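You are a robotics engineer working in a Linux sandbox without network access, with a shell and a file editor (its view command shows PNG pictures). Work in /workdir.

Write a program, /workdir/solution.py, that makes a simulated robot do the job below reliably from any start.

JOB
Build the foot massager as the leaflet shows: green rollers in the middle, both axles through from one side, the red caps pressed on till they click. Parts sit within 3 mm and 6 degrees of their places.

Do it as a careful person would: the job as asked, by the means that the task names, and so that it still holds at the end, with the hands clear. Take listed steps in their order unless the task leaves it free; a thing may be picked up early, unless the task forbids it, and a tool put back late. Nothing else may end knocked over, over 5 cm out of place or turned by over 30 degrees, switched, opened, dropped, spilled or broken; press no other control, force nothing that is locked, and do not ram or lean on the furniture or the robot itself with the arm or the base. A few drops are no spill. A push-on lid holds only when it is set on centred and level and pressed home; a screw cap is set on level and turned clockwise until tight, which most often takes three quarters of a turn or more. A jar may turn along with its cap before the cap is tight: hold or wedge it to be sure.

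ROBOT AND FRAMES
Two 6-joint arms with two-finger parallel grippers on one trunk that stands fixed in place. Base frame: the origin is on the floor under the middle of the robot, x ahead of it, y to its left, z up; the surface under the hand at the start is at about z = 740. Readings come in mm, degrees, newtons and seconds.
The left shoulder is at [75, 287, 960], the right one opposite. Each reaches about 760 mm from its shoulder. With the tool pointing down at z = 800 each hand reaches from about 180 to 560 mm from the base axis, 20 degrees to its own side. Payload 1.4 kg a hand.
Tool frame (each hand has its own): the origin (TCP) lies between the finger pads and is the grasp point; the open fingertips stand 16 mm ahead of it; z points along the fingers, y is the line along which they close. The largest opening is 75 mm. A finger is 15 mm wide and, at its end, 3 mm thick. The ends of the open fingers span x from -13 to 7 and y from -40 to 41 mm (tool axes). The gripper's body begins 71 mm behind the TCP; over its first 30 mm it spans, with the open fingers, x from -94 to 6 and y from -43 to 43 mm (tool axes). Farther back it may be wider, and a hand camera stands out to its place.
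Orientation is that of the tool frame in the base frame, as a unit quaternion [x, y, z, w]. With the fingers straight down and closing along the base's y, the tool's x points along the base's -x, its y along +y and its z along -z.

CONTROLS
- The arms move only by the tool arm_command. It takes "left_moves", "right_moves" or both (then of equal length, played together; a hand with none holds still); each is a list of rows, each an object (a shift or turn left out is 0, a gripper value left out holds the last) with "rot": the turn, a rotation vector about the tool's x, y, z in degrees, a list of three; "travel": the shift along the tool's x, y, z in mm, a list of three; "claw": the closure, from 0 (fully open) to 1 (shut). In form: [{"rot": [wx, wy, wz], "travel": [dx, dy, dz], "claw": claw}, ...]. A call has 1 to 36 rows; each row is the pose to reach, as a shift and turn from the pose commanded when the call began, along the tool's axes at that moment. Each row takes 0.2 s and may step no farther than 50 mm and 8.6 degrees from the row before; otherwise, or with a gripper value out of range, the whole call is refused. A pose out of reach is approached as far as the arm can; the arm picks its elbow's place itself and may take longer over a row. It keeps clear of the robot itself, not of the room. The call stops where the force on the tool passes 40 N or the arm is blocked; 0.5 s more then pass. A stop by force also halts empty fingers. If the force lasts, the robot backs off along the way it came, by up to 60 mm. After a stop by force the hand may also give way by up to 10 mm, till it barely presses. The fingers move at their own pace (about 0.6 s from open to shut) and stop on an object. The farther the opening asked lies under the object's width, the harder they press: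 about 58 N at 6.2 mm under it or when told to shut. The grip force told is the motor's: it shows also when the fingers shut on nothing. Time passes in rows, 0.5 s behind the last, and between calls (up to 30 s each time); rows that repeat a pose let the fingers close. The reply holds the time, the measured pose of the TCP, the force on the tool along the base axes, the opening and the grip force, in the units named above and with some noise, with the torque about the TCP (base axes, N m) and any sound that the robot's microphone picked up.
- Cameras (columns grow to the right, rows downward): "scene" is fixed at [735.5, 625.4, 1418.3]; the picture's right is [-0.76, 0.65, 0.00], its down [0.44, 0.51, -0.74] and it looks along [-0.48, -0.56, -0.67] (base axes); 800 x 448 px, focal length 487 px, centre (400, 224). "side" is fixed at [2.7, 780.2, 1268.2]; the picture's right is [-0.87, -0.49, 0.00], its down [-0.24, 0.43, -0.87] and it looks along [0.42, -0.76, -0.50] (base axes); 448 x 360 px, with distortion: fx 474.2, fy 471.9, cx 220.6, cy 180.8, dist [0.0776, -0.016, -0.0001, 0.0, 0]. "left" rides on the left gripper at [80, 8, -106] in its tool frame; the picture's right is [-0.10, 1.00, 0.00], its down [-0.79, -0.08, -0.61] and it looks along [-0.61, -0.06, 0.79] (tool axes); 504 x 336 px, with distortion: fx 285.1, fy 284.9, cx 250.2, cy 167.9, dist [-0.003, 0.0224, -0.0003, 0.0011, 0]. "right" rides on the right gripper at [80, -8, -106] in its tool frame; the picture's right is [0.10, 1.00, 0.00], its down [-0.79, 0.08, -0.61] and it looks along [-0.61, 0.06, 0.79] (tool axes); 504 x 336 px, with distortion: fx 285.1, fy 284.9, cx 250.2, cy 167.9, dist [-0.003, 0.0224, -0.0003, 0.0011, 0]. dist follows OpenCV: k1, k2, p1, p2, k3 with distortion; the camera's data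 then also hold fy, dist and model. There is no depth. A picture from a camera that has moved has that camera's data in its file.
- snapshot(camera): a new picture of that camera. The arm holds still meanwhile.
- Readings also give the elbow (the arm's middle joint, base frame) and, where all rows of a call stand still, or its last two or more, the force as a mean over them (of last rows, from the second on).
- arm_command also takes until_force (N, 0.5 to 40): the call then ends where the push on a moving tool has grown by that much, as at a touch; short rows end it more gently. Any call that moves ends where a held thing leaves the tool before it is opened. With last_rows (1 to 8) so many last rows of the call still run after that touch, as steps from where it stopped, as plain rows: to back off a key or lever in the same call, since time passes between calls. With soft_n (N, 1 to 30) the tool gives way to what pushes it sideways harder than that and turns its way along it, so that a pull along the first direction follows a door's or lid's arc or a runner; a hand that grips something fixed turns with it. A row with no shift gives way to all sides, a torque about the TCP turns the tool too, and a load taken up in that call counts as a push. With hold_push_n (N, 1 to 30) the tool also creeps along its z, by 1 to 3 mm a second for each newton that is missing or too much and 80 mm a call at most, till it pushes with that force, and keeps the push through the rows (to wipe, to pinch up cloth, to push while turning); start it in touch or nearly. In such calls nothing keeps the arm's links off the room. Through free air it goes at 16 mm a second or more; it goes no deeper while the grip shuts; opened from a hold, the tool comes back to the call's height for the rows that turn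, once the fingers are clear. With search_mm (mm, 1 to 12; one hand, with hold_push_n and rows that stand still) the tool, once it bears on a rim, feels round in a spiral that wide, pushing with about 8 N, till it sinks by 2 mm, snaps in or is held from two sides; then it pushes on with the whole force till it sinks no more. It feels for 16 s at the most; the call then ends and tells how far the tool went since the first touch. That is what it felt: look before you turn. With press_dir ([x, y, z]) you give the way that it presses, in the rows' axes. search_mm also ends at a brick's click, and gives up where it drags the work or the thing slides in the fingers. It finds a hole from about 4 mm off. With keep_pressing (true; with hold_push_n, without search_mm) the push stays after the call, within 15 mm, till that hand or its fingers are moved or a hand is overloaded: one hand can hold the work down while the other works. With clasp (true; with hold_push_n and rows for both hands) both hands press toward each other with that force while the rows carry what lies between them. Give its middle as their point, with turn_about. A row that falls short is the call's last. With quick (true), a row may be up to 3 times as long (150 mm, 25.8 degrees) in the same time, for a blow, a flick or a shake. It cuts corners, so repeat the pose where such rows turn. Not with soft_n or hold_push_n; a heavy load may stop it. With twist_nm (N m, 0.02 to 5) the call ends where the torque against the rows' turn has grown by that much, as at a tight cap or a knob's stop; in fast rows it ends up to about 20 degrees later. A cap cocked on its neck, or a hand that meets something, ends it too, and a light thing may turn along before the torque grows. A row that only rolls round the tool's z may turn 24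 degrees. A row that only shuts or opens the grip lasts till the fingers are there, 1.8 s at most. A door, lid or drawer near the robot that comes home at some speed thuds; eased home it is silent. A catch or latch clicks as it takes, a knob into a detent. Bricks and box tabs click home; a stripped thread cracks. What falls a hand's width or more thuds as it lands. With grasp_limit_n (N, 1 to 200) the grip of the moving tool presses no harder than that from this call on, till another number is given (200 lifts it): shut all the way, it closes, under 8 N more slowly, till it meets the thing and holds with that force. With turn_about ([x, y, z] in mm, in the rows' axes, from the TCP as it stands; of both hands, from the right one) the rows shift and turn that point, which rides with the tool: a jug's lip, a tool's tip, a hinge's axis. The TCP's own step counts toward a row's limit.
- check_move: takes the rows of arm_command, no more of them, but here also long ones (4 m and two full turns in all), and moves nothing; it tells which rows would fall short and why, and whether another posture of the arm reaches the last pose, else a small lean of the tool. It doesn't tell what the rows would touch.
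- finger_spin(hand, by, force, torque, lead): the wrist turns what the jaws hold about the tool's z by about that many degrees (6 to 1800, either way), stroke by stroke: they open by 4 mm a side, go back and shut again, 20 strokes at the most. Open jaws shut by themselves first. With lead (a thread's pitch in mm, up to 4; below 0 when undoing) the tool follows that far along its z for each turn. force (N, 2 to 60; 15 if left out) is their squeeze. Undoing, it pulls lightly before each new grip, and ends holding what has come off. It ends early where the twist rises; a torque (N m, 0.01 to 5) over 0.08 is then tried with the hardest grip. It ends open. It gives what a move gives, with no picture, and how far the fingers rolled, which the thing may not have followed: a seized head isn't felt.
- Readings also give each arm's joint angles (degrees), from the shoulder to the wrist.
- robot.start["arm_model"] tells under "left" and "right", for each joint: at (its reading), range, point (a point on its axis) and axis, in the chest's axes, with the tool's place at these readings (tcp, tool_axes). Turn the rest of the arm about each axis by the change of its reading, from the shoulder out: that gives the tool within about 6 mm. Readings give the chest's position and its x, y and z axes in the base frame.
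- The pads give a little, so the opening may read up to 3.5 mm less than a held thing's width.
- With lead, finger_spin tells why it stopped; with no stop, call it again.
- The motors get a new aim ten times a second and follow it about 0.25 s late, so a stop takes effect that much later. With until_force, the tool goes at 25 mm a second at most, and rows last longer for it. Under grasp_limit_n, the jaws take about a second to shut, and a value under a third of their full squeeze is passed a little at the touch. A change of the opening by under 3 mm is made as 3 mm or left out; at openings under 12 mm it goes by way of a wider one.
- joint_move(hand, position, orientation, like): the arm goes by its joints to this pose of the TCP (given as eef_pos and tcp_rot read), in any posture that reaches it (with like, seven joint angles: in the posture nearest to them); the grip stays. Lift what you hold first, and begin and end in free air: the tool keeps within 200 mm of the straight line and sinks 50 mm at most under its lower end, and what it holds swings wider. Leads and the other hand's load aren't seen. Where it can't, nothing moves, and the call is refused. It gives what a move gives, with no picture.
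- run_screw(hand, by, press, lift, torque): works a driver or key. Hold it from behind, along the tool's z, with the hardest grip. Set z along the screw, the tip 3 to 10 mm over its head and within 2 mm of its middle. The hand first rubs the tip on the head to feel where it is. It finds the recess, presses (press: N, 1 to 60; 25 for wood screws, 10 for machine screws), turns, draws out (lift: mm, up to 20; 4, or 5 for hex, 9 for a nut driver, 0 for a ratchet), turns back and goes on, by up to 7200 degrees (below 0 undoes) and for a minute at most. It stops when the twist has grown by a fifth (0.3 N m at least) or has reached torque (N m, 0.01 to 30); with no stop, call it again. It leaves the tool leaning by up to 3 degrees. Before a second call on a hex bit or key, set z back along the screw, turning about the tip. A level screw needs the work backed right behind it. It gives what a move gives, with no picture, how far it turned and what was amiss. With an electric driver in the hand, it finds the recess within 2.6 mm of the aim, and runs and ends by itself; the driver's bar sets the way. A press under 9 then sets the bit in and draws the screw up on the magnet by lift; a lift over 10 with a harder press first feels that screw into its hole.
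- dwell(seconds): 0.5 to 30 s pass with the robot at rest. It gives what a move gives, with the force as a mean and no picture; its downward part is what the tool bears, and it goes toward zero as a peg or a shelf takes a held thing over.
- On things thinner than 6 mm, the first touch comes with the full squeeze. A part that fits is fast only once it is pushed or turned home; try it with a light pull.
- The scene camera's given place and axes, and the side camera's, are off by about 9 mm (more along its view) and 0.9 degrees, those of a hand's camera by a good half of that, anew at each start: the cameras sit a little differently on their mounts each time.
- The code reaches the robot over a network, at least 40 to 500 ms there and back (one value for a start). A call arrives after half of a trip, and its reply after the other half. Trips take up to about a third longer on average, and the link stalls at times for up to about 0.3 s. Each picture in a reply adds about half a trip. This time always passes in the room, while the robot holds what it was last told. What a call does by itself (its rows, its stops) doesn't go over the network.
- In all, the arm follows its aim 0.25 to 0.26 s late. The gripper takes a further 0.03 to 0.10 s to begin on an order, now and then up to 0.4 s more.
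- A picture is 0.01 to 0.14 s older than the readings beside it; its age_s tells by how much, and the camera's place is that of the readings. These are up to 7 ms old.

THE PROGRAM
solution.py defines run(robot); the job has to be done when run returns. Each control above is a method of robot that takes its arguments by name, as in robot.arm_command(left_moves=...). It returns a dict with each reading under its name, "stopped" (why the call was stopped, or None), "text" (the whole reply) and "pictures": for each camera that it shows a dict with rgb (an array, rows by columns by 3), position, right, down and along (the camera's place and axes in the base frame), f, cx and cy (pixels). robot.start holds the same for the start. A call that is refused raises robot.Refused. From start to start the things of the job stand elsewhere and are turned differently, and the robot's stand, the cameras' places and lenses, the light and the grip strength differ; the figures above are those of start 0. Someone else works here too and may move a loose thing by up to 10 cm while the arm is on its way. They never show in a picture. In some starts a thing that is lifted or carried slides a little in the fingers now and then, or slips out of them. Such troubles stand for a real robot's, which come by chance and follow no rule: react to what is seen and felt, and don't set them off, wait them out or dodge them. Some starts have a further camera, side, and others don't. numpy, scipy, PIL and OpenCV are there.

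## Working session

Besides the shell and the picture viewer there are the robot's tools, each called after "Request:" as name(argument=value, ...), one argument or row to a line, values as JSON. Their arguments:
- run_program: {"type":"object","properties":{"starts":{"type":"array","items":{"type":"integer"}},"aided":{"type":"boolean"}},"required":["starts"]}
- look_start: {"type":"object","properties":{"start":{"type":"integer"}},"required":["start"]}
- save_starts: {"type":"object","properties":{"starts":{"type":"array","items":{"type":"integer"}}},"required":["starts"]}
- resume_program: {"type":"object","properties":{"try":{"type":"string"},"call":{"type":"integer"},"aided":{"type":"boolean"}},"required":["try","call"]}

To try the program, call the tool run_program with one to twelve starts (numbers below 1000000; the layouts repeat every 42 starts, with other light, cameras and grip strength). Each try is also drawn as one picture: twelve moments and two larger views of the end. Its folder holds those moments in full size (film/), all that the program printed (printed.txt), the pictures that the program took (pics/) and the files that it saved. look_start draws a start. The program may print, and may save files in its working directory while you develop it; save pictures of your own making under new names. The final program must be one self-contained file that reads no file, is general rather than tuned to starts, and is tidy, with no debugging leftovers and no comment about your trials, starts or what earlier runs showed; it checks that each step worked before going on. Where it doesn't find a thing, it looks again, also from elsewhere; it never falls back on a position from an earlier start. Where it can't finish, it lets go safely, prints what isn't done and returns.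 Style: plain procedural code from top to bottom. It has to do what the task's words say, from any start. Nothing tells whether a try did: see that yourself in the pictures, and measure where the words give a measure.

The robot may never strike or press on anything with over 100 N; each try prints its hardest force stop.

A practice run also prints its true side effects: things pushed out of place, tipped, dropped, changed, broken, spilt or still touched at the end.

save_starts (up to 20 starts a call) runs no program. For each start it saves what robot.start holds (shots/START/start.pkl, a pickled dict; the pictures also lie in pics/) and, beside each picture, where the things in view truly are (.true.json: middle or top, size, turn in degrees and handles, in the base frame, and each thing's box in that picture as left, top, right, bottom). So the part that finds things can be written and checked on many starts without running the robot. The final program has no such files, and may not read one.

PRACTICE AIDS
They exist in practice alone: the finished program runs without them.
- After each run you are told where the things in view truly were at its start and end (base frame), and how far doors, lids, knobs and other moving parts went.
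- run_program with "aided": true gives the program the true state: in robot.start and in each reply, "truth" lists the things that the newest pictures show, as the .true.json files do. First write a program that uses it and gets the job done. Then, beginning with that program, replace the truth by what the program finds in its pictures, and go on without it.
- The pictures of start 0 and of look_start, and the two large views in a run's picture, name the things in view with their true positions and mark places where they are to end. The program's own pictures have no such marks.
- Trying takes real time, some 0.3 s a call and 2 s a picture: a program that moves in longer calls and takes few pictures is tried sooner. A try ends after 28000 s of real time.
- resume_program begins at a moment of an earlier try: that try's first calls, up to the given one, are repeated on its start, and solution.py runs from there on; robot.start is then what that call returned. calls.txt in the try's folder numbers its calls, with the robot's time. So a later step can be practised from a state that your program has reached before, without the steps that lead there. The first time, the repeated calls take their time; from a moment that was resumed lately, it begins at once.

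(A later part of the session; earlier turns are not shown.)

```bash
cd /workdir && cat src/f_survey.py src/g_parts.py
```

```text
# ---------------------------------------------------------------- the frame's place

def fit_frame(view, place):
    found = fit(view, place, FRAME, [20, 20, 20, 4, 4, 4], [10, 8, 6, 4, 3, 2, 2])
    level = found["place"][2, 2] > np.cos(10 * RAD) and abs(found["place"][2, 3] - TABLE_Z) < 35
    found["score"] = found["agree"] * found["share"] if level and found["agree"] > 45 and found["share"] > 0.68 else 0
    return found


def spot_frame(view):
    """The best fit of the frame anywhere in a picture."""
    wood = seen_from_above(view, TABLE_Z + 30) == WOOD
    density = cv2.blur(wood.astype(np.float32), (27, 27))
    guesses = []
    for x, y in peaks(density, 0.35, 70)[:5]:
        tried = [slide(view, on_table(x, y, yaw), FRAME, 35) for yaw in range(0, 180, 12)]
        guesses += sorted(tried, key=lambda each: -each[1])[:3]
    fits = [fit_frame(view, place) for place, _ in sorted(guesses, key=lambda each: -each[1])[:7]]
    return max(fits, key=lambda found: found["score"], default=dict(score=0))


def add_stand(place):
    """Begin a new place of the frame, which the sightings from now on refine."""
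    if all(sighting["stand"] != len(world["stands"]) - 1 for sighting in world["sightings"]):
        del world["stands"][-1:]
    world["stands"].append(np.array([place[0, 3], place[1, 3], yaw_of(place)]))
    world["frame"] = on_table(*world["stands"][-1])


def trained(hand):
    """Whether an arm has seen the frame often enough to be calibrated."""
    return sum(sighting["view"]["hand"] == hand for sighting in world["sightings"]) > 4


def take_in_frame(view):
    """Find the frame in a picture, where it was or anywhere else, and calibrate with it.

    The picture's camera is then put where it saw the frame from, for measuring what lies near that.
    """
    expected = world["frame"]
    found = fit_frame(view, expected)
    if found["score"] < 100:
        found = max(found, fit_frame(view, slide(view, expected, FRAME, 50)[0]), key=lambda each: each["score"])
    if not found["score"]:
        found = spot_frame(view)
    if not found["score"]:
        say("frame not in view"); show(view, [(expected, FRAME)], "noframe")  #D
        return False
    if (inv(expected) @ found["place"])[0, 0] < 0:
        flip = np.diag([-1, -1, 1, -1, -1, 1])
        found.update(place=found["place"] @ turn(z=180), information=flip @ found["information"] @ flip)
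    distance, angle = gap_between(expected, found["place"])
    say("frame seen", view["hand"], found["agree"], found["share"], to_step(inv(expected) @ found["place"]))  #D
    if max(np.divide((distance, angle), (9, 3) if trained(view["hand"]) else (60, 12))) > 1:
        add_stand(found["place"])
    sight_frame(view, found)
    calibrate()
    anchor(view, fit(aim(view), world["frame"], FRAME, [2, 2, 1.5, 0.4, 0.4, 0.5], [6, 4, 3, 2])["place"])
    return True


def anchor(view, seen):
    """Move a picture's camera so that the frame, seen at this pose, comes to its known place."""
    for key in ("tool", "camera"):
        view[key] = world["frame"] @ inv(seen) @ view[key]
    view["eye"] = inv(view["camera"])


def study_frame(hand, count):
    """Look at the frame from all round, which calibrates the arm near it."""
    park(OTHER[hand])
    for i, swerve in enumerate(np.linspace(-95, 95, count)):
        middle = apply(world["frame"], (0, 0, 25))
        view = look(hand, middle, bearing(hand, middle) + swerve, (15, 42)[i % 2], (310, 280)[i % 2])
        if view:
            world["views"].append(view)
            take_in_frame(view)


# ---------------------------------------------------------------- a map of the table

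CELL = 4.0
MAP_CORNER = np.array([100.0, -600.0])
GRID = np.stack(np.meshgrid(np.arange(100, 860, CELL), np.arange(-600, 700, CELL), indexing="ij"), -1)
UNSEEN = 255


def on_map(layer, points, outside=0):
    return lookup(layer, ((np.asarray(points)[..., :2] - MAP_CORNER) / CELL)[..., ::-1], outside)


def seen_from_above(view, height):
    """The picture's colours laid on the map, as if everything were at this height."""
    points = np.dstack([GRID, np.full(GRID.shape[:2], height)])
    label = lookup(np.where(view["gripper"], UNSEEN, view["label"]), pixels(view, points), UNSEEN)
    return np.where(norm(points - view["camera"][:3, 3], axis=2) < 560, label, UNSEEN)


def peaks(layer, least, apart):
    """The places of a map's highest values, the best first."""
    layer, found = layer.copy(), []
    while layer.max() > least and len(found) < 12:
        found.append(GRID[np.unravel_index(layer.argmax(), layer.shape)])
        layer[norm(GRID - found[-1], axis=2) < apart] = least
    return found


def distance_to(cells):
    return ndimage.distance_transform_edt(~cells) * CELL - CELL / 2


def map_table(doubt):
    """Maps of the distance to the bare table's end, to the tray and rack, and to the leaflet."""
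    labels = []
    for view in world["views"]:
        frame = cv2.dilate(area(view, world["frame"], FRAME), np.ones((9, 9), np.uint8)) > 0
        labels.append(seen_from_above(dict(view, gripper=view["gripper"] | frame), TABLE_Z))
    labels = np.array(labels)
    seen = (labels != UNSEEN).sum(0)
    bare = (labels == TABLE).sum(0) > seen / 4
    bare |= (seen == 0) & (norm(GRID - world["frame"][:2, 3], axis=2) < 140)
    bare = ndimage.binary_opening(bare, np.ones((3, 3)))
    paper = cv2.blur(np.isin(labels, (GREY, DARK)).sum(0) / np.maximum(seen, 1) * ~bare, (13, 13)) > 0.5
    paper = ndimage.binary_dilation(paper & (np.cumsum(bare, 0) > 15), iterations=3) & ~bare
    behind = np.cumsum(paper, 0) > 0
    wooden = np.isin(labels, (WOOD, BROWN, RED, GREEN)).sum(0) > seen / 2
    world["room"] = distance_to(~bare | behind)
    world["stock"] = distance_to(ndimage.binary_opening(wooden & ~bare & ~behind, np.ones((2, 2))))
    world["leaflet"] = distance_to(behind) - doubt


def clear_of_leaflet(points):
    """The leaflet leans away from the robot, so there is more room higher up."""
    if "leaflet" not in world:
        return True
    height = points[:, 2:] - TABLE_Z
    room = on_map(world["leaflet"], points - height * [0.4, 0, 0], 99)
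    return bool(((room > 10) | (height[:, 0] > 285)).all())


def survey(hand):
    """Pictures of this hand's half of the table."""
    park(OTHER[hand])
    side = SIDE[hand]
    spots = [(290, 340, 22, 0), (290, 90, 22, 0), (440, 90, 24, 0), (440, 330, 24, 0),
             (590, 330, 40, 0), (590, 90, 40, 0)]
    views = [look(hand, (x, side * y + 50, TABLE_Z), heading, tilt, 350) for x, y, tilt, heading in spots]
    views = [view for view in views if view]
    world["views"] += views
    return views


def find_frame(views):
    found, view = max(((spot_frame(view), view) for view in views), key=lambda each: each[0]["score"])
    say("spotted", found["score"], found.get("place", np.eye(4))[:3, 3])  #D
    if found["score"]:
        add_stand(found["place"])
        sight_frame(view, found)
        calibrate()
    return found["score"] > 0


# ---------------------------------------------------------------- finding the parts

COLOUR = {"brown": BROWN, "green": GREEN, "cap": RED, "axle": DARK}
RADIUS = {"brown": ROLLER_RADIUS, "green": ROLLER_RADIUS, "cap": KNOB, "axle": KNOB}
LOOSE = [8, 8, 5, 0.01, 5, 12]        # how far a part may be from a first guess


def place_of(part):
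    return world["frame"] @ part["seat"] if "seat" in part else part["place"]


def middle_of(part):
    """The middle of a part, or of an axle's head."""
    return apply(place_of(part), (-HEAD_LENGTH / 2 * (part["kind"] == "axle"), 0, 0))


def things(but=None):
    """The frame and the parts that aren't in a hand, as posed shapes."""
    parts = [(place_of(part), SHAPES[part["kind"]]) for part in world["parts"] if part is not but]
    return [(world["frame"], FRAME)] + parts


def shows(view, point):
    uv = pixels(view, point)
    return lookup(~view["gripper"], uv, False) and norm(point - view["camera"][:3, 3]) < 480


def fit_part(views, place, kind, spread, blockers, rounds=([8, 6, 4], [4, 3, 2])):
    """Fit a part in several pictures at once."""
    shape = SHAPES[kind]
    for reaches in rounds:
        fits = [fit(view, place, shape, spread, reaches, gripper_of(view) + blockers) for view in views]
        place = fuse(place, spread, [found for found in fits if found["share"] > 0.4])
    agree = sum(found["agree"] for found in fits)
    share = sum(found["agree"] * found["share"] for found in fits) / max(agree, 1)
    return dict(kind=kind, place=place, agree=agree, share=share,
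                sure=sum(found["agree"] >= 12 and found["share"] > 0.55 for found in fits))


def laid_flat(kind, place, tilt):
    """A roller or a cap that is seen tilted by less than this is taken to lie flat."""
    if kind != "axle" and abs(place[2, 0]) < np.sin(tilt * RAD):
        return flat(*place[:3, 3], yaw_of(place))
    return level(place)


def refit(views, part):
    """Fit a loose part in close pictures, starting from several guesses near where it was thought to lie."""
    kind, blockers = part["kind"], things(part)
    guesses = [slide(view, laid_flat(kind, part["place"], 20) @ turn(z=yaw), SHAPES[kind], reach)[0]
               for view in views for reach in (12, 32) for yaw in ((0, 3, -3) if kind == "axle" else (0, 15, -15))]
    best = max((fit_part(views, guess, kind, [6, 6, 4, 0.01, 1, 8], blockers) for guess in guesses),
               key=lambda found: found["agree"] * found["share"])
    found = fit_part(views, best["place"], kind, [6, 6, 4, 0.01, 6, 8], blockers)
    return dict(found, place=laid_flat(kind, found["place"], 5))


def spots_of(views, kind):
    """Points at which the pictures agree on a patch of the part's colour and size."""
    height, size = TABLE_Z + RADIUS[kind] + 7, RADIUS[kind] / CELL
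    if kind == "axle":
        views = [dict(view, label=np.where((view["label"] == GREY) & (view["light"] < 0.6), DARK, view["label"]))
                 for view in views]
    labels = np.array([seen_from_above(view, height) for view in views])
    share = (labels == COLOUR[kind]).sum(0) / ((labels != UNSEEN).sum(0) + 0.3)
    patches = cv2.GaussianBlur(share, (0, 0), 0.5 * size) - 0.9 * cv2.GaussianBlur(share, (0, 0), 1.5 * size)
    patches[(world["leaflet"] < 5) | (distance_to(world["room"] > 0) > (20 if kind == "axle" else 120))] = 0
    return [np.r_[spot, height] for spot in peaks(patches, 0.15, 1.6 * RADIUS[kind])]


def shaft_directions(views, head):
    """The two likeliest directions of a shaft from this head."""
    yaws = np.arange(0, 360, 1.5)
    line = [(x, y, 0) for y in (0, 10, -10) for x in range(20, 170, 5)]
    points = np.array([apply(flat(*head, yaw), line) for yaw in yaws])
    score = np.zeros(len(yaws))
    for view in views:
        steel = np.isin(view["label"], (GREY, DARK)) & ~view["gripper"]
        steel = lookup(cv2.dilate(steel.astype(np.uint8), np.ones((3, 3))), pixels(view, points)).reshape(len(yaws), 3, -1)
        score += (steel[:, 0] * (1 - steel[:, 1:].mean(1))).sum(1)
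    best = yaws[score.argmax()]
    return best, yaws[np.where(abs(wrap(yaws - best)) > 6, score, -1).argmax()]


def hollow(view, face):
    """Whether the end face of a cap, which looks along this pose's x, has a hole in it."""
    circle = np.array([(0, np.cos(a), np.sin(a)) for a in np.arange(0, 360, 30) * RAD])
    middle, rim = (np.median(lookup(view["rgb"][..., 0], pixels(view, apply(face, radius * circle))))
                   for radius in (1.5, 7))
    say("   hollow", middle, rim)  #D
    return middle < 0.7 * rim


def identify(views, kind, spot):
    """The pose of a part near this point, however it lies, or None."""
    views = sorted((view for view in views if shows(view, spot)), key=lambda view: norm(spot - view["camera"][:3, 3]))
    views = [view for view in views if view["hand"] == views[0]["hand"]]
    if not views:
        return None
    if kind == "axle":
        guesses = [flat(*spot, yaw) @ shift(x=HEAD_LENGTH / 2) for yaw in shaft_directions(views[:3], spot)]
    else:
        guesses = [flat(*spot, yaw) for yaw in range(0, 180, 30)] + [shift(*spot) @ turn(y=-90)]
    best = max((fit_part(views[:3], guess, kind, LOOSE, things()[:1]) for guess in guesses),
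               key=lambda found: found["agree"] * found["share"] ** 2)
    place = best["place"]
    say("   identify", kind, spot, len(views), best["agree"], best["share"], best["sure"], place[:3, 3], place[:3, 0] * 10)  #D
    if best["sure"] < min(2, len(views)) or not -10 < place[2, 3] - TABLE_Z - RADIUS[kind] < 60:
        return None
    if kind == "cap" and place[1, 0] < 0:
        place = place @ turn(z=180)
    return laid_flat(kind, place, 15)


def register(views, kind):
    """Note the loose parts of a kind that these pictures show, in place of those thought to be there."""
    world["parts"] = [part for part in world["parts"] if part["kind"] != kind or "seat" in part
                      or sum(shows(view, part["place"][:3, 3]) for view in views) < 2]

    def new(point):
        return all(norm(point - middle_of(part)) > 1.5 * RADIUS[kind] for part in world["parts"] if part["kind"] == kind)

    for spot in spots_of(views, kind):
        part = dict(kind=kind, place=identify(views, kind, spot) if new(spot) else None)
        if part["place"] is not None and new(middle_of(part)):
            world["parts"].append(part)
```

```bash
cd /workdir && cat src/h_frame.py src/i_handling.py
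```

```text
# ---------------------------------------------------------------- grips and the place of work

# The tool's pose on a level part. The axle is held with the camera on the side of its tip, and the
# cap high up, above the slats of its cradle.
HOLD = {"brown": shift(-5, 0, 5) @ downward(0, 20), "green": shift(-5, 0, 5) @ downward(0, 20),
        "cap": shift(-10, 0, 11.5) @ downward(0, 35), "axle": shift(-12, 0, 7) @ downward(180, -15)}
BACKING = shift(-21, 0, 6) @ downward(0, 35)     # on the head of a seated axle
WORKER = {"brown": "right", "green": "right", "cap": "right", "axle": "left"}
LEANS = (0, 8, -8, 16, -16, 24, -24, 32, -32)
ROWS = (1, -1)
ROLLERS = ("brown", "green")
PITCH = 40.7                                     # from one roller to the next
OUTER_SEAT = CHEEK_IN - ROLLER_LENGTH / 2        # of a roller that touches its cheek
AXLE_TRAVEL = SHAFT_LENGTH + 18
FOOTPRINT = np.array([(x, y, 0) for x in np.linspace(-76, 76, 9) for y in np.linspace(-70, 70, 9)])
CORRIDOR = np.array([(x, y, 0) for x in np.arange(-280, -76, 12) for y in np.linspace(-53, 53, 9)])
ENDS = np.array([(x, y, 0) for x in (-100, -88, 88, 100) for y in np.linspace(-53, 53, 9)])
LONGEST_LEVER = 395                              # at which a shoulder can still press a cap on


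def seat(kind, row, x=0.0):
    """A part's place in the frame, whose x is the way that the axles go in. x shifts the part along it."""
    if kind == "axle":
        return shift(x - CHEEK_OUT, row * ROW, BORE)
    if kind == "cap":
        return shift(x + CHEEK_OUT + CAP_LENGTH / 2, row * ROW, BORE + 0.5) @ turn(z=180)
    return shift(x, row * ROW, BORE - 1) @ turn(z=180)


def seated(kinds=SHAPES, row=None):
    return [part for part in world["parts"]
            if part["kind"] in kinds and "seat" in part and row in (None, np.sign(part["seat"][1, 3]))]


def loose(kinds=SHAPES):
    return [part for part in world["parts"] if part["kind"] in kinds and "seat" not in part]


def room_for(hand, tools, gap, bodies=()):
    """Degrees that the joints have to spare at these poses, or 0 if the hand would touch something."""
    room = 90.0
    for each in tools:
        q = joints_for(hand, each)
        if q is None:
            return 0.0
        room = min(room, joint_room(hand, q))
    points = np.vstack([apply(each, hand_points(gap)) for each in tools])
    return room if aloft(points, TABLE_Z) and clearance(points, bodies) > 0 else 0.0


def best_lean(hand, places, hold, gap=45, bodies=()):
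    """The least roll about a part's axis with which the hand can hold it at all these places, or None."""
    best, most = None, 3
    for lean in LEANS:
        room = room_for(hand, [place @ turn(x=lean) @ hold for place in places], gap, bodies)
        if room > 9:
            return lean
        if room > most:
            best, most = lean, room
    return best


def lean_at(hand, seats, hold, gap=45, bodies=()):
    """The lean for working at these places in the frame. A finger may graze the bodies if it has to."""
    places = [world["frame"] @ each for each in seats]
    for avoided in (bodies, ()):
        lean = best_lean(hand, places, hold, gap, avoided)
        if lean is not None:
            return lean
    raise Mishap("the " + hand + " hand has no room at the frame")


def threaded():
    return len(seated(["axle"])) == len(ROWS)


def within_reach(frame, spare):
    """Whether the hands can fit every part with the frame standing there, with some lean to spare."""
    jobs = [("left", "axle", HOLD["axle"], -AXLE_TRAVEL - 10, 10, 32),
            ("right", "brown", HOLD["brown"], OUTER_SEAT, -OUTER_SEAT, 16),
            ("right", "cap", HOLD["cap"], 40, -10, 24), ("left", "axle", BACKING, -25, 10, 32)]
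    for (hand, kind, hold, first, last, most), row in itertools.product(jobs[threaded():], ROWS):
        lean = best_lean(hand, [frame @ seat(kind, row, x) for x in (first, last)], hold)
        if lean is None or abs(lean) > most - spare:
            return False
    return True


def obstacles():
    """A map of the distance to the tray, the rack, the leaflet and the loose parts."""
    layer = np.minimum(world["stock"], world["leaflet"] - 10)
    for part in loose():
        shaft = [(apply(part["place"], (x, 0, 0)), 4) for x in range(0, 171, 8) if part["kind"] == "axle"]
        for point, radius in [(middle_of(part), 1.2 * RADIUS[part["kind"]])] + shaft:
            layer = np.minimum(layer, norm(GRID - point[:2], axis=2) - radius)
    return layer


def leverage(frames):
    """The longest lever that a push along an axle has about a shoulder, for each place of the frame."""
    return ROW + np.max([abs(((frames[:, :2, 3] - arms[hand]["points"][0, :2]) * frames[:, :2, 1]).sum(1))
                         for hand in HANDS], 0)


def work_cost(frames):
    """How unsuitable places of the frame are: far from the shoulders, askew, or cramped."""
    def placed(points):
        return points @ frames[:, :3, :3].transpose(0, 2, 1) + frames[:, None, :3, 3]

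    layer = obstacles()
    rim = on_map(world["room"], placed(0.8 * FOOTPRINT)).min(1)
    room, ends = (on_map(layer, placed(points), 99).min(1) for points in (FOOTPRINT, ENDS if threaded() else CORRIDOR))
    cost = (wrap(np.arctan2(frames[:, 1, 0], frames[:, 0, 0]) / RAD + 95) / 20) ** 2
    cost += threaded() * (np.maximum(leverage(frames) - LONGEST_LEVER + 40, 0) / 20) ** 2
    for hand, xs in (("left", (-100, -100 if threaded() else -270)), ("right", (-20, 100))):
        grips = placed(np.array([(x, row * ROW, 0) for x in xs for row in ROWS]))
        cost += (np.maximum(norm(grips[..., :2] - arms[hand]["points"][0, :2], axis=2).max(1) - 380, 0) / 70) ** 2
    cost += sum((np.maximum(ample - have, 0) / 15) ** 2 for ample, have in ((50, rim), (35, room), (28, ends)))
    return np.where((rim > 5) & (room > 6) & (ends > 4), cost, np.inf)


def choose_work_place():
    frames = np.array([on_table(x, y, yaw) for x in range(280, 620, 10) for y in range(-120, 240, 10)
                       for yaw in range(-130, -69, 5)])
    cost = work_cost(frames)
    for spare, i in itertools.product((8, 0), np.argsort(cost)[:min(300, np.isfinite(cost).sum())]):
        if within_reach(frames[i], spare):
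            say("work place", frames[i][:2, 3], yaw_of(frames[i]), cost[i], cost.min(), spare)  #D
            return frames[i]
    raise Mishap("there is no place to work within reach of both hands")


# ---------------------------------------------------------------- moving the frame

CHEEK_HOLDS = [shift(side * (CHEEK_IN + CHEEK_OUT) / 2, 0, 40) @ downward(heading, pitch)
               for side in (1, -1) for heading in (90, -90) for pitch in (0, 15, 30, -15)]
CHEEK_GAP = 44
HALTS = ((1, 1), (1, 0.5), (0.5, 0.5), (1, 0), (0.5, 0))      # shares of the way and of the turn


def carry_plan(goal):
    """A hand, its hold on a cheek and the frame's places on the way to the goal, or to a halt before it.

    A frame with parts in it is taken by the top of the cheek, and drawn over the table.
    """
    start, room, loaded = world["frame"], obstacles(), bool(seated())
    spin = wrap(yaw_of(goal) - yaw_of(start), 360 if loaded else 180)
    spins = [spin] if loaded else [spin, spin - 180 * np.sign(spin)]
    holds = [shift(z=17 * loaded) @ hold for hold in CHEEK_HOLDS]
    for (shifted, turned), whole, delay in itertools.product(HALTS, spins, (1, 3)):
        places = [flat(*(start[:3, 3] + (goal - start)[:3, 3] * shifted * share),
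                       yaw_of(start) + whole * turned * share ** delay) for share in np.linspace(0, 1, 9)]
        footprints = np.array([apply(place, FOOTPRINT) for place in places])
        least = min(12, on_map(world["leaflet"], footprints[0]).min() - 3)
        if on_map(world["leaflet"], footprints).min() < least or on_map(room, footprints[-1]).min() < 6:
            continue
        if on_map(world["room"], apply(places[-1], 0.8 * FOOTPRINT)).min() < 5:
            continue
        lift = shift(z=0 if loaded else 14 if on_map(room, footprints[1:]).min() > 8 else 62)
        places = [start] + [lift @ place for place in places] + places[-1:]
        stops = [shift(z=45) @ start, *places, shift(z=45) @ places[-1]]
        options = [(room_for(hand, [place @ hold for place in stops], 45), hand, hold)
                   for hand in HANDS if not arms[hand]["held"] for hold in holds
                   if clearance(apply(start @ hold, hand_points(CHEEK_GAP)), things()[1:]) > 0]
        options = [(min(15, spare) - 25 * hold[2, 2], hand, hold) for spare, hand, hold in options if spare]
        if options:
            say("carry", shifted, turned, whole, delay, lift[2, 3], max(options, key=lambda option: option[0])[:2], max(options, key=lambda option: option[0])[2][:3, 2])  #D
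            return *max(options, key=lambda option: option[0])[1:], places
    raise Mishap("neither hand can move the frame")


def touched_frame(place=None):
    """The frame may have moved: the next pictures tell afresh where it stands."""
    add_stand(world["frame"] if place is None else place)


def see_frame(hand, heading=None, x=0):
    """Look at the frame, from further sides if need be, and over the whole table at last."""
    park(OTHER[hand])
    middle = apply(world["frame"], (x, 0, 25))
    heading = bearing(hand, middle) if heading is None else heading
    for swerve, tilt, distance in ((0, 25, 285), (40, 20, 380), (-40, 20, 380)):
        view = look(hand, middle, heading + swerve, tilt, distance, 23)
        if view and take_in_frame(view):
            return view
    if not find_frame(survey(hand) + survey(OTHER[hand])):
        raise Mishap("the frame is not to be seen")
    raise Mishap("the frame has moved far")


def haul(hand, q):
    """Reach these joint angles against the table's friction, and then let up."""
    arm = arms[hand]
    for _ in range(4):
        if gap_between(tool(hand), tool(hand, q))[0] > 4:
            command({hand: list(np.linspace(arm["aim"], arm["aim"] + 0.7 * (q - arm["q"]), 4)[1:])}, 1)
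    command({hand: list(np.linspace(arm["aim"], arm["q"] + arm["droop"], 4)[1:])}, 1)


def carry_frame(goal):
    hand, hold, places = carry_plan(goal)
    see_frame(hand, yaw_of(places[0] @ hold @ turn(y=180)))
    if max(np.divide(gap_between(places[0], world["frame"]), (15, 8))) > 1:
        return
    grasp = world["frame"] @ hold
    travel(hand, shift(z=45) @ grasp)
    set_gap(hand, CHEEK_GAP)
    settle(hand, shift(z=45) @ grasp, 2)
    touched_frame()
    if creep(hand, grasp, 15) and shut(hand, CHEEK_OUT - CHEEK_IN):
        path = [arms[hand]["q"]]
        for place in places[1:-1]:
            path += line(hand, path[-1], place @ hold, 20)
        if not follow(hand, path[1:], touching=True):
            move(hand, pose(tool(hand)[:3, :3], np.r_[tool(hand)[:2, 3], grasp[2, 3]]), 4, touching=True)
        elif seated():
            haul(hand, path[-1])
        else:
            move(hand, shift(z=-1.5) @ places[-1] @ hold, 3, touching=True)
        say("carried", arms[hand]["gap"], to_step(inv(places[-1] @ hold) @ tool(hand)))  #D
        touched_frame(tool(hand) @ inv(hold))
    release(hand, CHEEK_GAP, (0, 0, 45))
    see_frame(hand)


def face_frame():
    """Call that way the frame's x which leads to the robot's right."""
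    if world["frame"][1, 0] > 0 and not seated():
        touched_frame(world["frame"] @ turn(z=180))


def place_frame():
    """Bring the frame to where both hands can work on it."""
    goal = choose_work_place()
    for tolerance in (1.5, 3, 5, 8, 12, 20):
        face_frame()
        now, best = work_cost(np.array([world["frame"], goal]))
        say("frame at", world["stands"][-1], "cost", now, best)  #D
        if now < best + tolerance and within_reach(world["frame"], 0):
            return
        carry_frame(goal)
    raise Mishap("the frame doesn't come to the place of work")


# ---------------------------------------------------------------- taking parts

OPENING = {"brown": 62, "green": 62, "cap": 40, "axle": 40}
ROLLER_GAP = 53     # the opening with which the fingers fit between the rows


def shut(hand, width):
    """Shut the fingers and tell whether they hold something of this width."""
    set_gap(hand, 0)
    say("shut", hand, arms[hand]["gap"])  #D
    return width - 7 < arms[hand]["gap"] < width + 5


def forget(part):
    world["parts"] = [other for other in world["parts"] if other is not part]


def search(kind, hand, near):
    """Look for loose parts round a point, then over the whole table."""
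    park(OTHER[hand])
    target = (*near[:2], TABLE_Z + 20)
    views = [look(hand, target, bearing(hand, near) + swerve, 20, 360) for swerve in (-60, 0, 60)]
    register([view for view in views if view], kind)
    count = sum(part["kind"] == kind for part in world["parts"])
    if count < (4 if kind == "brown" else 2):
        register(survey(hand) + survey(OTHER[hand]), kind)


def grasp_for(hand, part):
    """The part's pose, turned and rolled as the hand can best take it, or None."""
    kind = part["kind"]
    ways = [part["place"]] + [part["place"] @ turn(z=180)] * (kind in ("brown", "green"))
    for place in sorted(ways, key=lambda way: way[:3, 0] @ world["frame"][:3, 0]):
        lean = best_lean(hand, [place @ shift(z=z) for z in (0, 60)], HOLD[kind], OPENING[kind], things(part))
        if lean is not None:
            return place @ turn(x=lean)
    return None


def slipped(hand):
    return arms[hand]["gap"] < 2 * RADIUS[arms[hand]["held"]["kind"]] - 7


def check_hold(hand):
    if slipped(hand):
        raise Mishap("the " + arms[hand]["held"]["kind"] + " part has slipped out")


def held_place(hand):
    return tool(hand) @ arms[hand]["held"]["grip"]


def hand_bodies(hand):
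    return [(tool(hand), fingers(arms[hand]["gap"])), (tool(hand), PALM)]


def sight_held(hand, views):
    """Measure how the held part lies in the fingers, in which it may have slid or swivelled. False if unseen."""
    check_hold(hand)
    dump("held", views, hand=hand)  #D
    held = arms[hand]["held"]
    blockers = things() + hand_bodies(hand)
    fits = []
    spread = [0.3, 0.3, 4, 0.01, 1, 0.5] if views[0]["hand"] == hand else [3, 1.5, 3, 0.01, 3, 1.2]
    for droop in (0, 4, -4, 8, -8, 12, -12, 17, -17, 22, 28, 34):
        guess = tool(hand) @ turn(y=droop * np.sign(held["grip"][1, 1])) @ held["grip"]
        fits.append(fit_part(views, guess, held["kind"], spread, blockers, ([12, 8, 5], [4, 3, 2])))
        found = fits[-1]  #D
        say("held seen", droop, len(views), found["agree"], found["share"], found["sure"], to_step(inv(held_place(hand)) @ found["place"]))  #D
        if fits[-1]["sure"] == len(views) and fits[-1]["share"] > 0.72:
            break
    found = max(fits, key=lambda each: each["agree"] * each["share"] * (1.25 if each is fits[0] else 1))
    for i, view in enumerate(views): show(view, [(found["place"], held["shape"])], f"held{i}", gripper_of(view) + blockers)  #D
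    if found["sure"]:
        held["grip"] = inv(tool(hand)) @ found["place"]
    return found["sure"] > 0


def sight_from_other(hand, target, distance, viewpoints):
    """Measure with the other hand's camera how the part in this hand lies to the frame."""
    for swerve, steepness in ((0, 1), (0, 0.4), (25, 0.7), (-25, 0.7)):
        views = [look(OTHER[hand], apply(world["frame"], target), yaw_of(world["frame"]) + heading + swerve,
                      tilt * steepness, distance, 30) for heading, tilt in viewpoints]
        views = [view for view in views if view and take_in_frame(view)]
        if views and sight_held(hand, views):
            return
    raise Mishap("the " + arms[hand]["held"]["kind"] + " part is not to be seen in the hand")


def draw_back(hand):
    """Draw a held axle out of the frame, or a cap off its axle, and raise the hand."""
    held = arms[hand]["held"]
    if held and held["kind"] in ("axle", "cap"):
        length = SHAFT_LENGTH if held["kind"] == "axle" else CAP_LENGTH / 2
        line_up = inv(world["frame"]) @ held_place(hand)
        x, y, z = apply(line_up, (length, 0, 0))
        depth = 12 + CHEEK_OUT + x if held["kind"] == "axle" else 28 + CHEEK_OUT - x
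        if depth > 0 and abs(x) < 110 and abs(abs(y) - ROW) < 9 and abs(z - BORE) < 9 and abs(line_up[0, 0]) > 0.95:
            creep(hand, held_place(hand) @ shift(x=-depth) @ inv(held["grip"]), 12, 9)
    follow(hand, way_up(hand), touching=True)


def free_spots(near):
    """Points on the bare table, away from all things and from the axles' way, the nearest first."""
    taken = apply(world["frame"], np.vstack([FOOTPRINT, CORRIDOR]))[:, :2]
    room = np.minimum(np.minimum(obstacles(), world["room"]), cKDTree(taken).query(GRID)[0])
    return peaks(np.minimum(room, 60) - norm(GRID - near[:2], axis=2) / 15 + 30 * (room > 25), 25, 45)


def corners_of(kind):
    return np.vstack([corners for corners, _ in SHAPES[kind]["solids"]])


def can_lay(hand, kind, place, put, room):
    """Whether a hand at the pose put can lay a part at this place, given a map of the free table."""
    points = apply(place, np.linspace(corners_of(kind).min(0), corners_of(kind).max(0), 20) * [1, 0, 0])
    return (on_map(room, points).min() > 8 and clearance(points, things()) > 8
            and room_for(hand, [put, shift(z=60) @ put], OPENING[kind], things()) > 5)


def takes_of(part):
    """Ways to take a part, the plainest first: the hand's pose, the part's once gripped, and the pitch to lay it with.

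    A part that stands on end is tipped most of the way, and falls the rest. One that is taken askew
    turns square to the fingers.
    """
    place, over = part["place"], shift(*middle_of(part)) @ shift(z=8)
    if abs(place[2, 0]) > 0.7:
        return [(over @ downward(heading, 35), place, -35) for heading in range(0, 360, 30)]
    askews, quarters = ((0,), (0, 180)) if part["kind"] == "axle" else ((0, 15, -15, 30, -30), (0, 180, 90, -90))
    return [(over @ downward(yaw_of(place) + askew + quarter, pitch), over @ turn(z=askew) @ inv(over) @ place, pitch)
            for askew, pitch, quarter in itertools.product(askews, (0, 25, 40, 48), quarters)]


def usable(kind, laid):
    """Whether a part that is laid down so will lie about along the axles' way, and within its hand's reach."""
    facing = -laid[1, 0] if kind == "axle" else laid[1, 0]
    if kind in ROLLERS or abs(laid[2, 0]) > 0.2:
        facing = abs(facing)
    if kind != "axle":
        laid = flat(*laid[:2, 3], TABLE_Z + RADIUS[kind], yaw_of(laid) % 180)
    return facing > 0.88 and best_lean(WORKER[kind], [level(laid)], HOLD[kind]) is not None


def relay_plan(part):
    """A hand and its poses for taking a part that cannot be used as it lies, and for laying it down well.

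    If that cannot be done at once, the part is only brought to where both hands reach it.
    """
    kind, room = part["kind"], np.minimum(obstacles(), world["room"])
    spots = free_spots((380, SIDE[WORKER[kind]] * 100))
    takes = [(hand, take, place, pitch) for hand in (WORKER[kind], OTHER[WORKER[kind]]) if not arms[hand]["held"]
             for take, place, pitch in takes_of(part)
             if room_for(hand, [take, shift(z=60) @ take], OPENING[kind], things(part)) > 4]
    for well, (hand, take, place, pitch) in itertools.product((True, False), takes[:8]):
        for spot, heading in itertools.product(spots, range(0, 360, 15)):
            put = shift(*spot, TABLE_Z) @ downward(heading, pitch)
            laid = put @ inv(take) @ place
            rest = shift(z=TABLE_Z + 1.5 - apply(laid, corners_of(kind))[:, 2].min())
            if (not well or usable(kind, rest @ laid)) and can_lay(hand, kind, rest @ laid, rest @ put, room):
                return hand, take, rest @ put
    raise Mishap("neither hand can take the " + kind + " part")


def lower_onto_table(hand, put):
    travel(hand, shift(z=20) @ put)
    creep(hand, put, 7, 3)
    release(hand, OPENING[arms[hand]["held"]["kind"]], (0, 0, 50))


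def put_down(hand):
    """Lay what a hand holds on a free part of the table."""
    kind, grip = arms[hand]["held"]["kind"], arms[hand]["held"]["grip"]
    room = np.minimum(obstacles(), world["room"])
    for spot, yaw in itertools.product(free_spots(tool(hand)[:3, 3]), (-90, 90, -45, 45, 0, 180, -135, 135)):
        place = flat(*spot, TABLE_Z + RADIUS[kind] + 2, yaw)
        if can_lay(hand, kind, place, place @ inv(grip), room):
            lower_onto_table(hand, place @ inv(grip))
            return
    raise Mishap("there is no place to lay the " + kind + " part down")


def relay(part):
    kind = part["kind"]
    hand, take, put = relay_plan(part)
    say("relay", kind, hand, take[:3, 3], take[:3, 2], put[:3, 3], put[:3, 2])  #D
    park(OTHER[hand])
    travel(hand, shift(z=60) @ take)
    set_gap(hand, OPENING[kind])
    settle(hand, shift(z=60) @ take, 2)
    if creep(hand, take, 12) and shut(hand, 2 * RADIUS[kind]):
        forget(part)
        arms[hand]["held"] = dict(kind=kind, shape=SHAPES[kind], grip=inv(take) @ part["place"])
        lower_onto_table(hand, put)
    else:
        release(hand, OPENING[kind], (0, 0, 50))
    search(kind, WORKER[kind], tool(hand)[:3, 3])


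def fetch(kind):
    """Take a loose part of this kind, after a close look from two sides."""
    hand = WORKER[kind]
    arm = arms[hand]
    if arm["held"]:
        return
    park(OTHER[hand])
    if not loose([kind]):
        search(kind, hand, world["frame"][:3, 3])
    parts = sorted(loose([kind]), key=lambda part: norm(middle_of(part) - world["frame"][:3, 3]))
    part, place = next(((part, place) for part in parts for place in [grasp_for(hand, part)] if place is not None),
                       (None, None))
    if not parts:
        raise Mishap("no " + kind + " part is to be seen")
    if part is None:
        relay(parts[0])
        raise Mishap("the " + kind + " part had to be laid afresh")
    middle = middle_of(part)
    set_gap(hand, OPENING[kind])
    across = min((yaw_of(place) + 90, yaw_of(place) - 90), key=lambda yaw: abs(wrap(yaw - bearing(hand, middle))))
    views = [look(hand, middle, across, 30, 210)]
    travel(hand, place @ shift(z=60) @ HOLD[kind])
    views = [view for view in views + [snap(hand)] if view]
    lying, found = part["place"], refit(views, part)
    say("close look", kind, found["agree"], found["share"], found["sure"], to_step(inv(lying) @ found["place"]))  #D
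    for i, view in enumerate(views): show(view, [(found["place"], SHAPES[kind])], f"look{i}")  #D
    if found["sure"] < len(views):
        search(kind, hand, middle)
        raise Mishap("the " + kind + " part isn't where it was")
    part["place"] = found["place"]
    if kind == "cap" and hollow(views[-1], found["place"] @ turn(z=180) @ shift(x=CAP_LENGTH / 2)):
        part["place"] = found["place"] @ turn(z=180)
        raise Mishap("the cap lies the other way round")
    place = found["place"] @ inv(lying) @ place
    grasp = place @ HOLD[kind]
    move(hand, place @ shift(z=24) @ HOLD[kind])
    settle(hand, place @ shift(z=24) @ HOLD[kind], 1.5)
    if creep(hand, grasp, 9):
        settle(hand, grasp, 1.0 if kind == "cap" else 1.5, tries=5)
    taken = shut(hand, 2 * RADIUS[kind])
    offset = apply(inv(tool(hand)), place[:3, 3]) * [1, 0, 1]
    say("grasped", to_step(inv(place) @ tool(hand) @ inv(HOLD[kind])))  #D
    if not taken or not creep(hand, place @ shift(z=10) @ HOLD[kind], 11, 6):
        set_gap(hand, OPENING[kind])
        move(hand, place @ shift(z=60) @ HOLD[kind], touching=True)
        search(kind, hand, middle)
        raise Mishap("the " + kind + " part hasn't come up with the fingers")
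    forget(part)
    arm["held"] = dict(kind=kind, shape=SHAPES[kind], grip=pose(inv(HOLD[kind])[:3, :3], offset))
    draw_back(hand)
    check_hold(hand)


def release(hand, gap, way):
    """Open the fingers to a gap and draw the hand off by this shift."""
    set_gap(hand, gap)
    arms[hand]["held"] = None
    move(hand, shift(*way) @ tool(hand), 8, touching=True)
    arms[hand]["claw"] = 0.0
```

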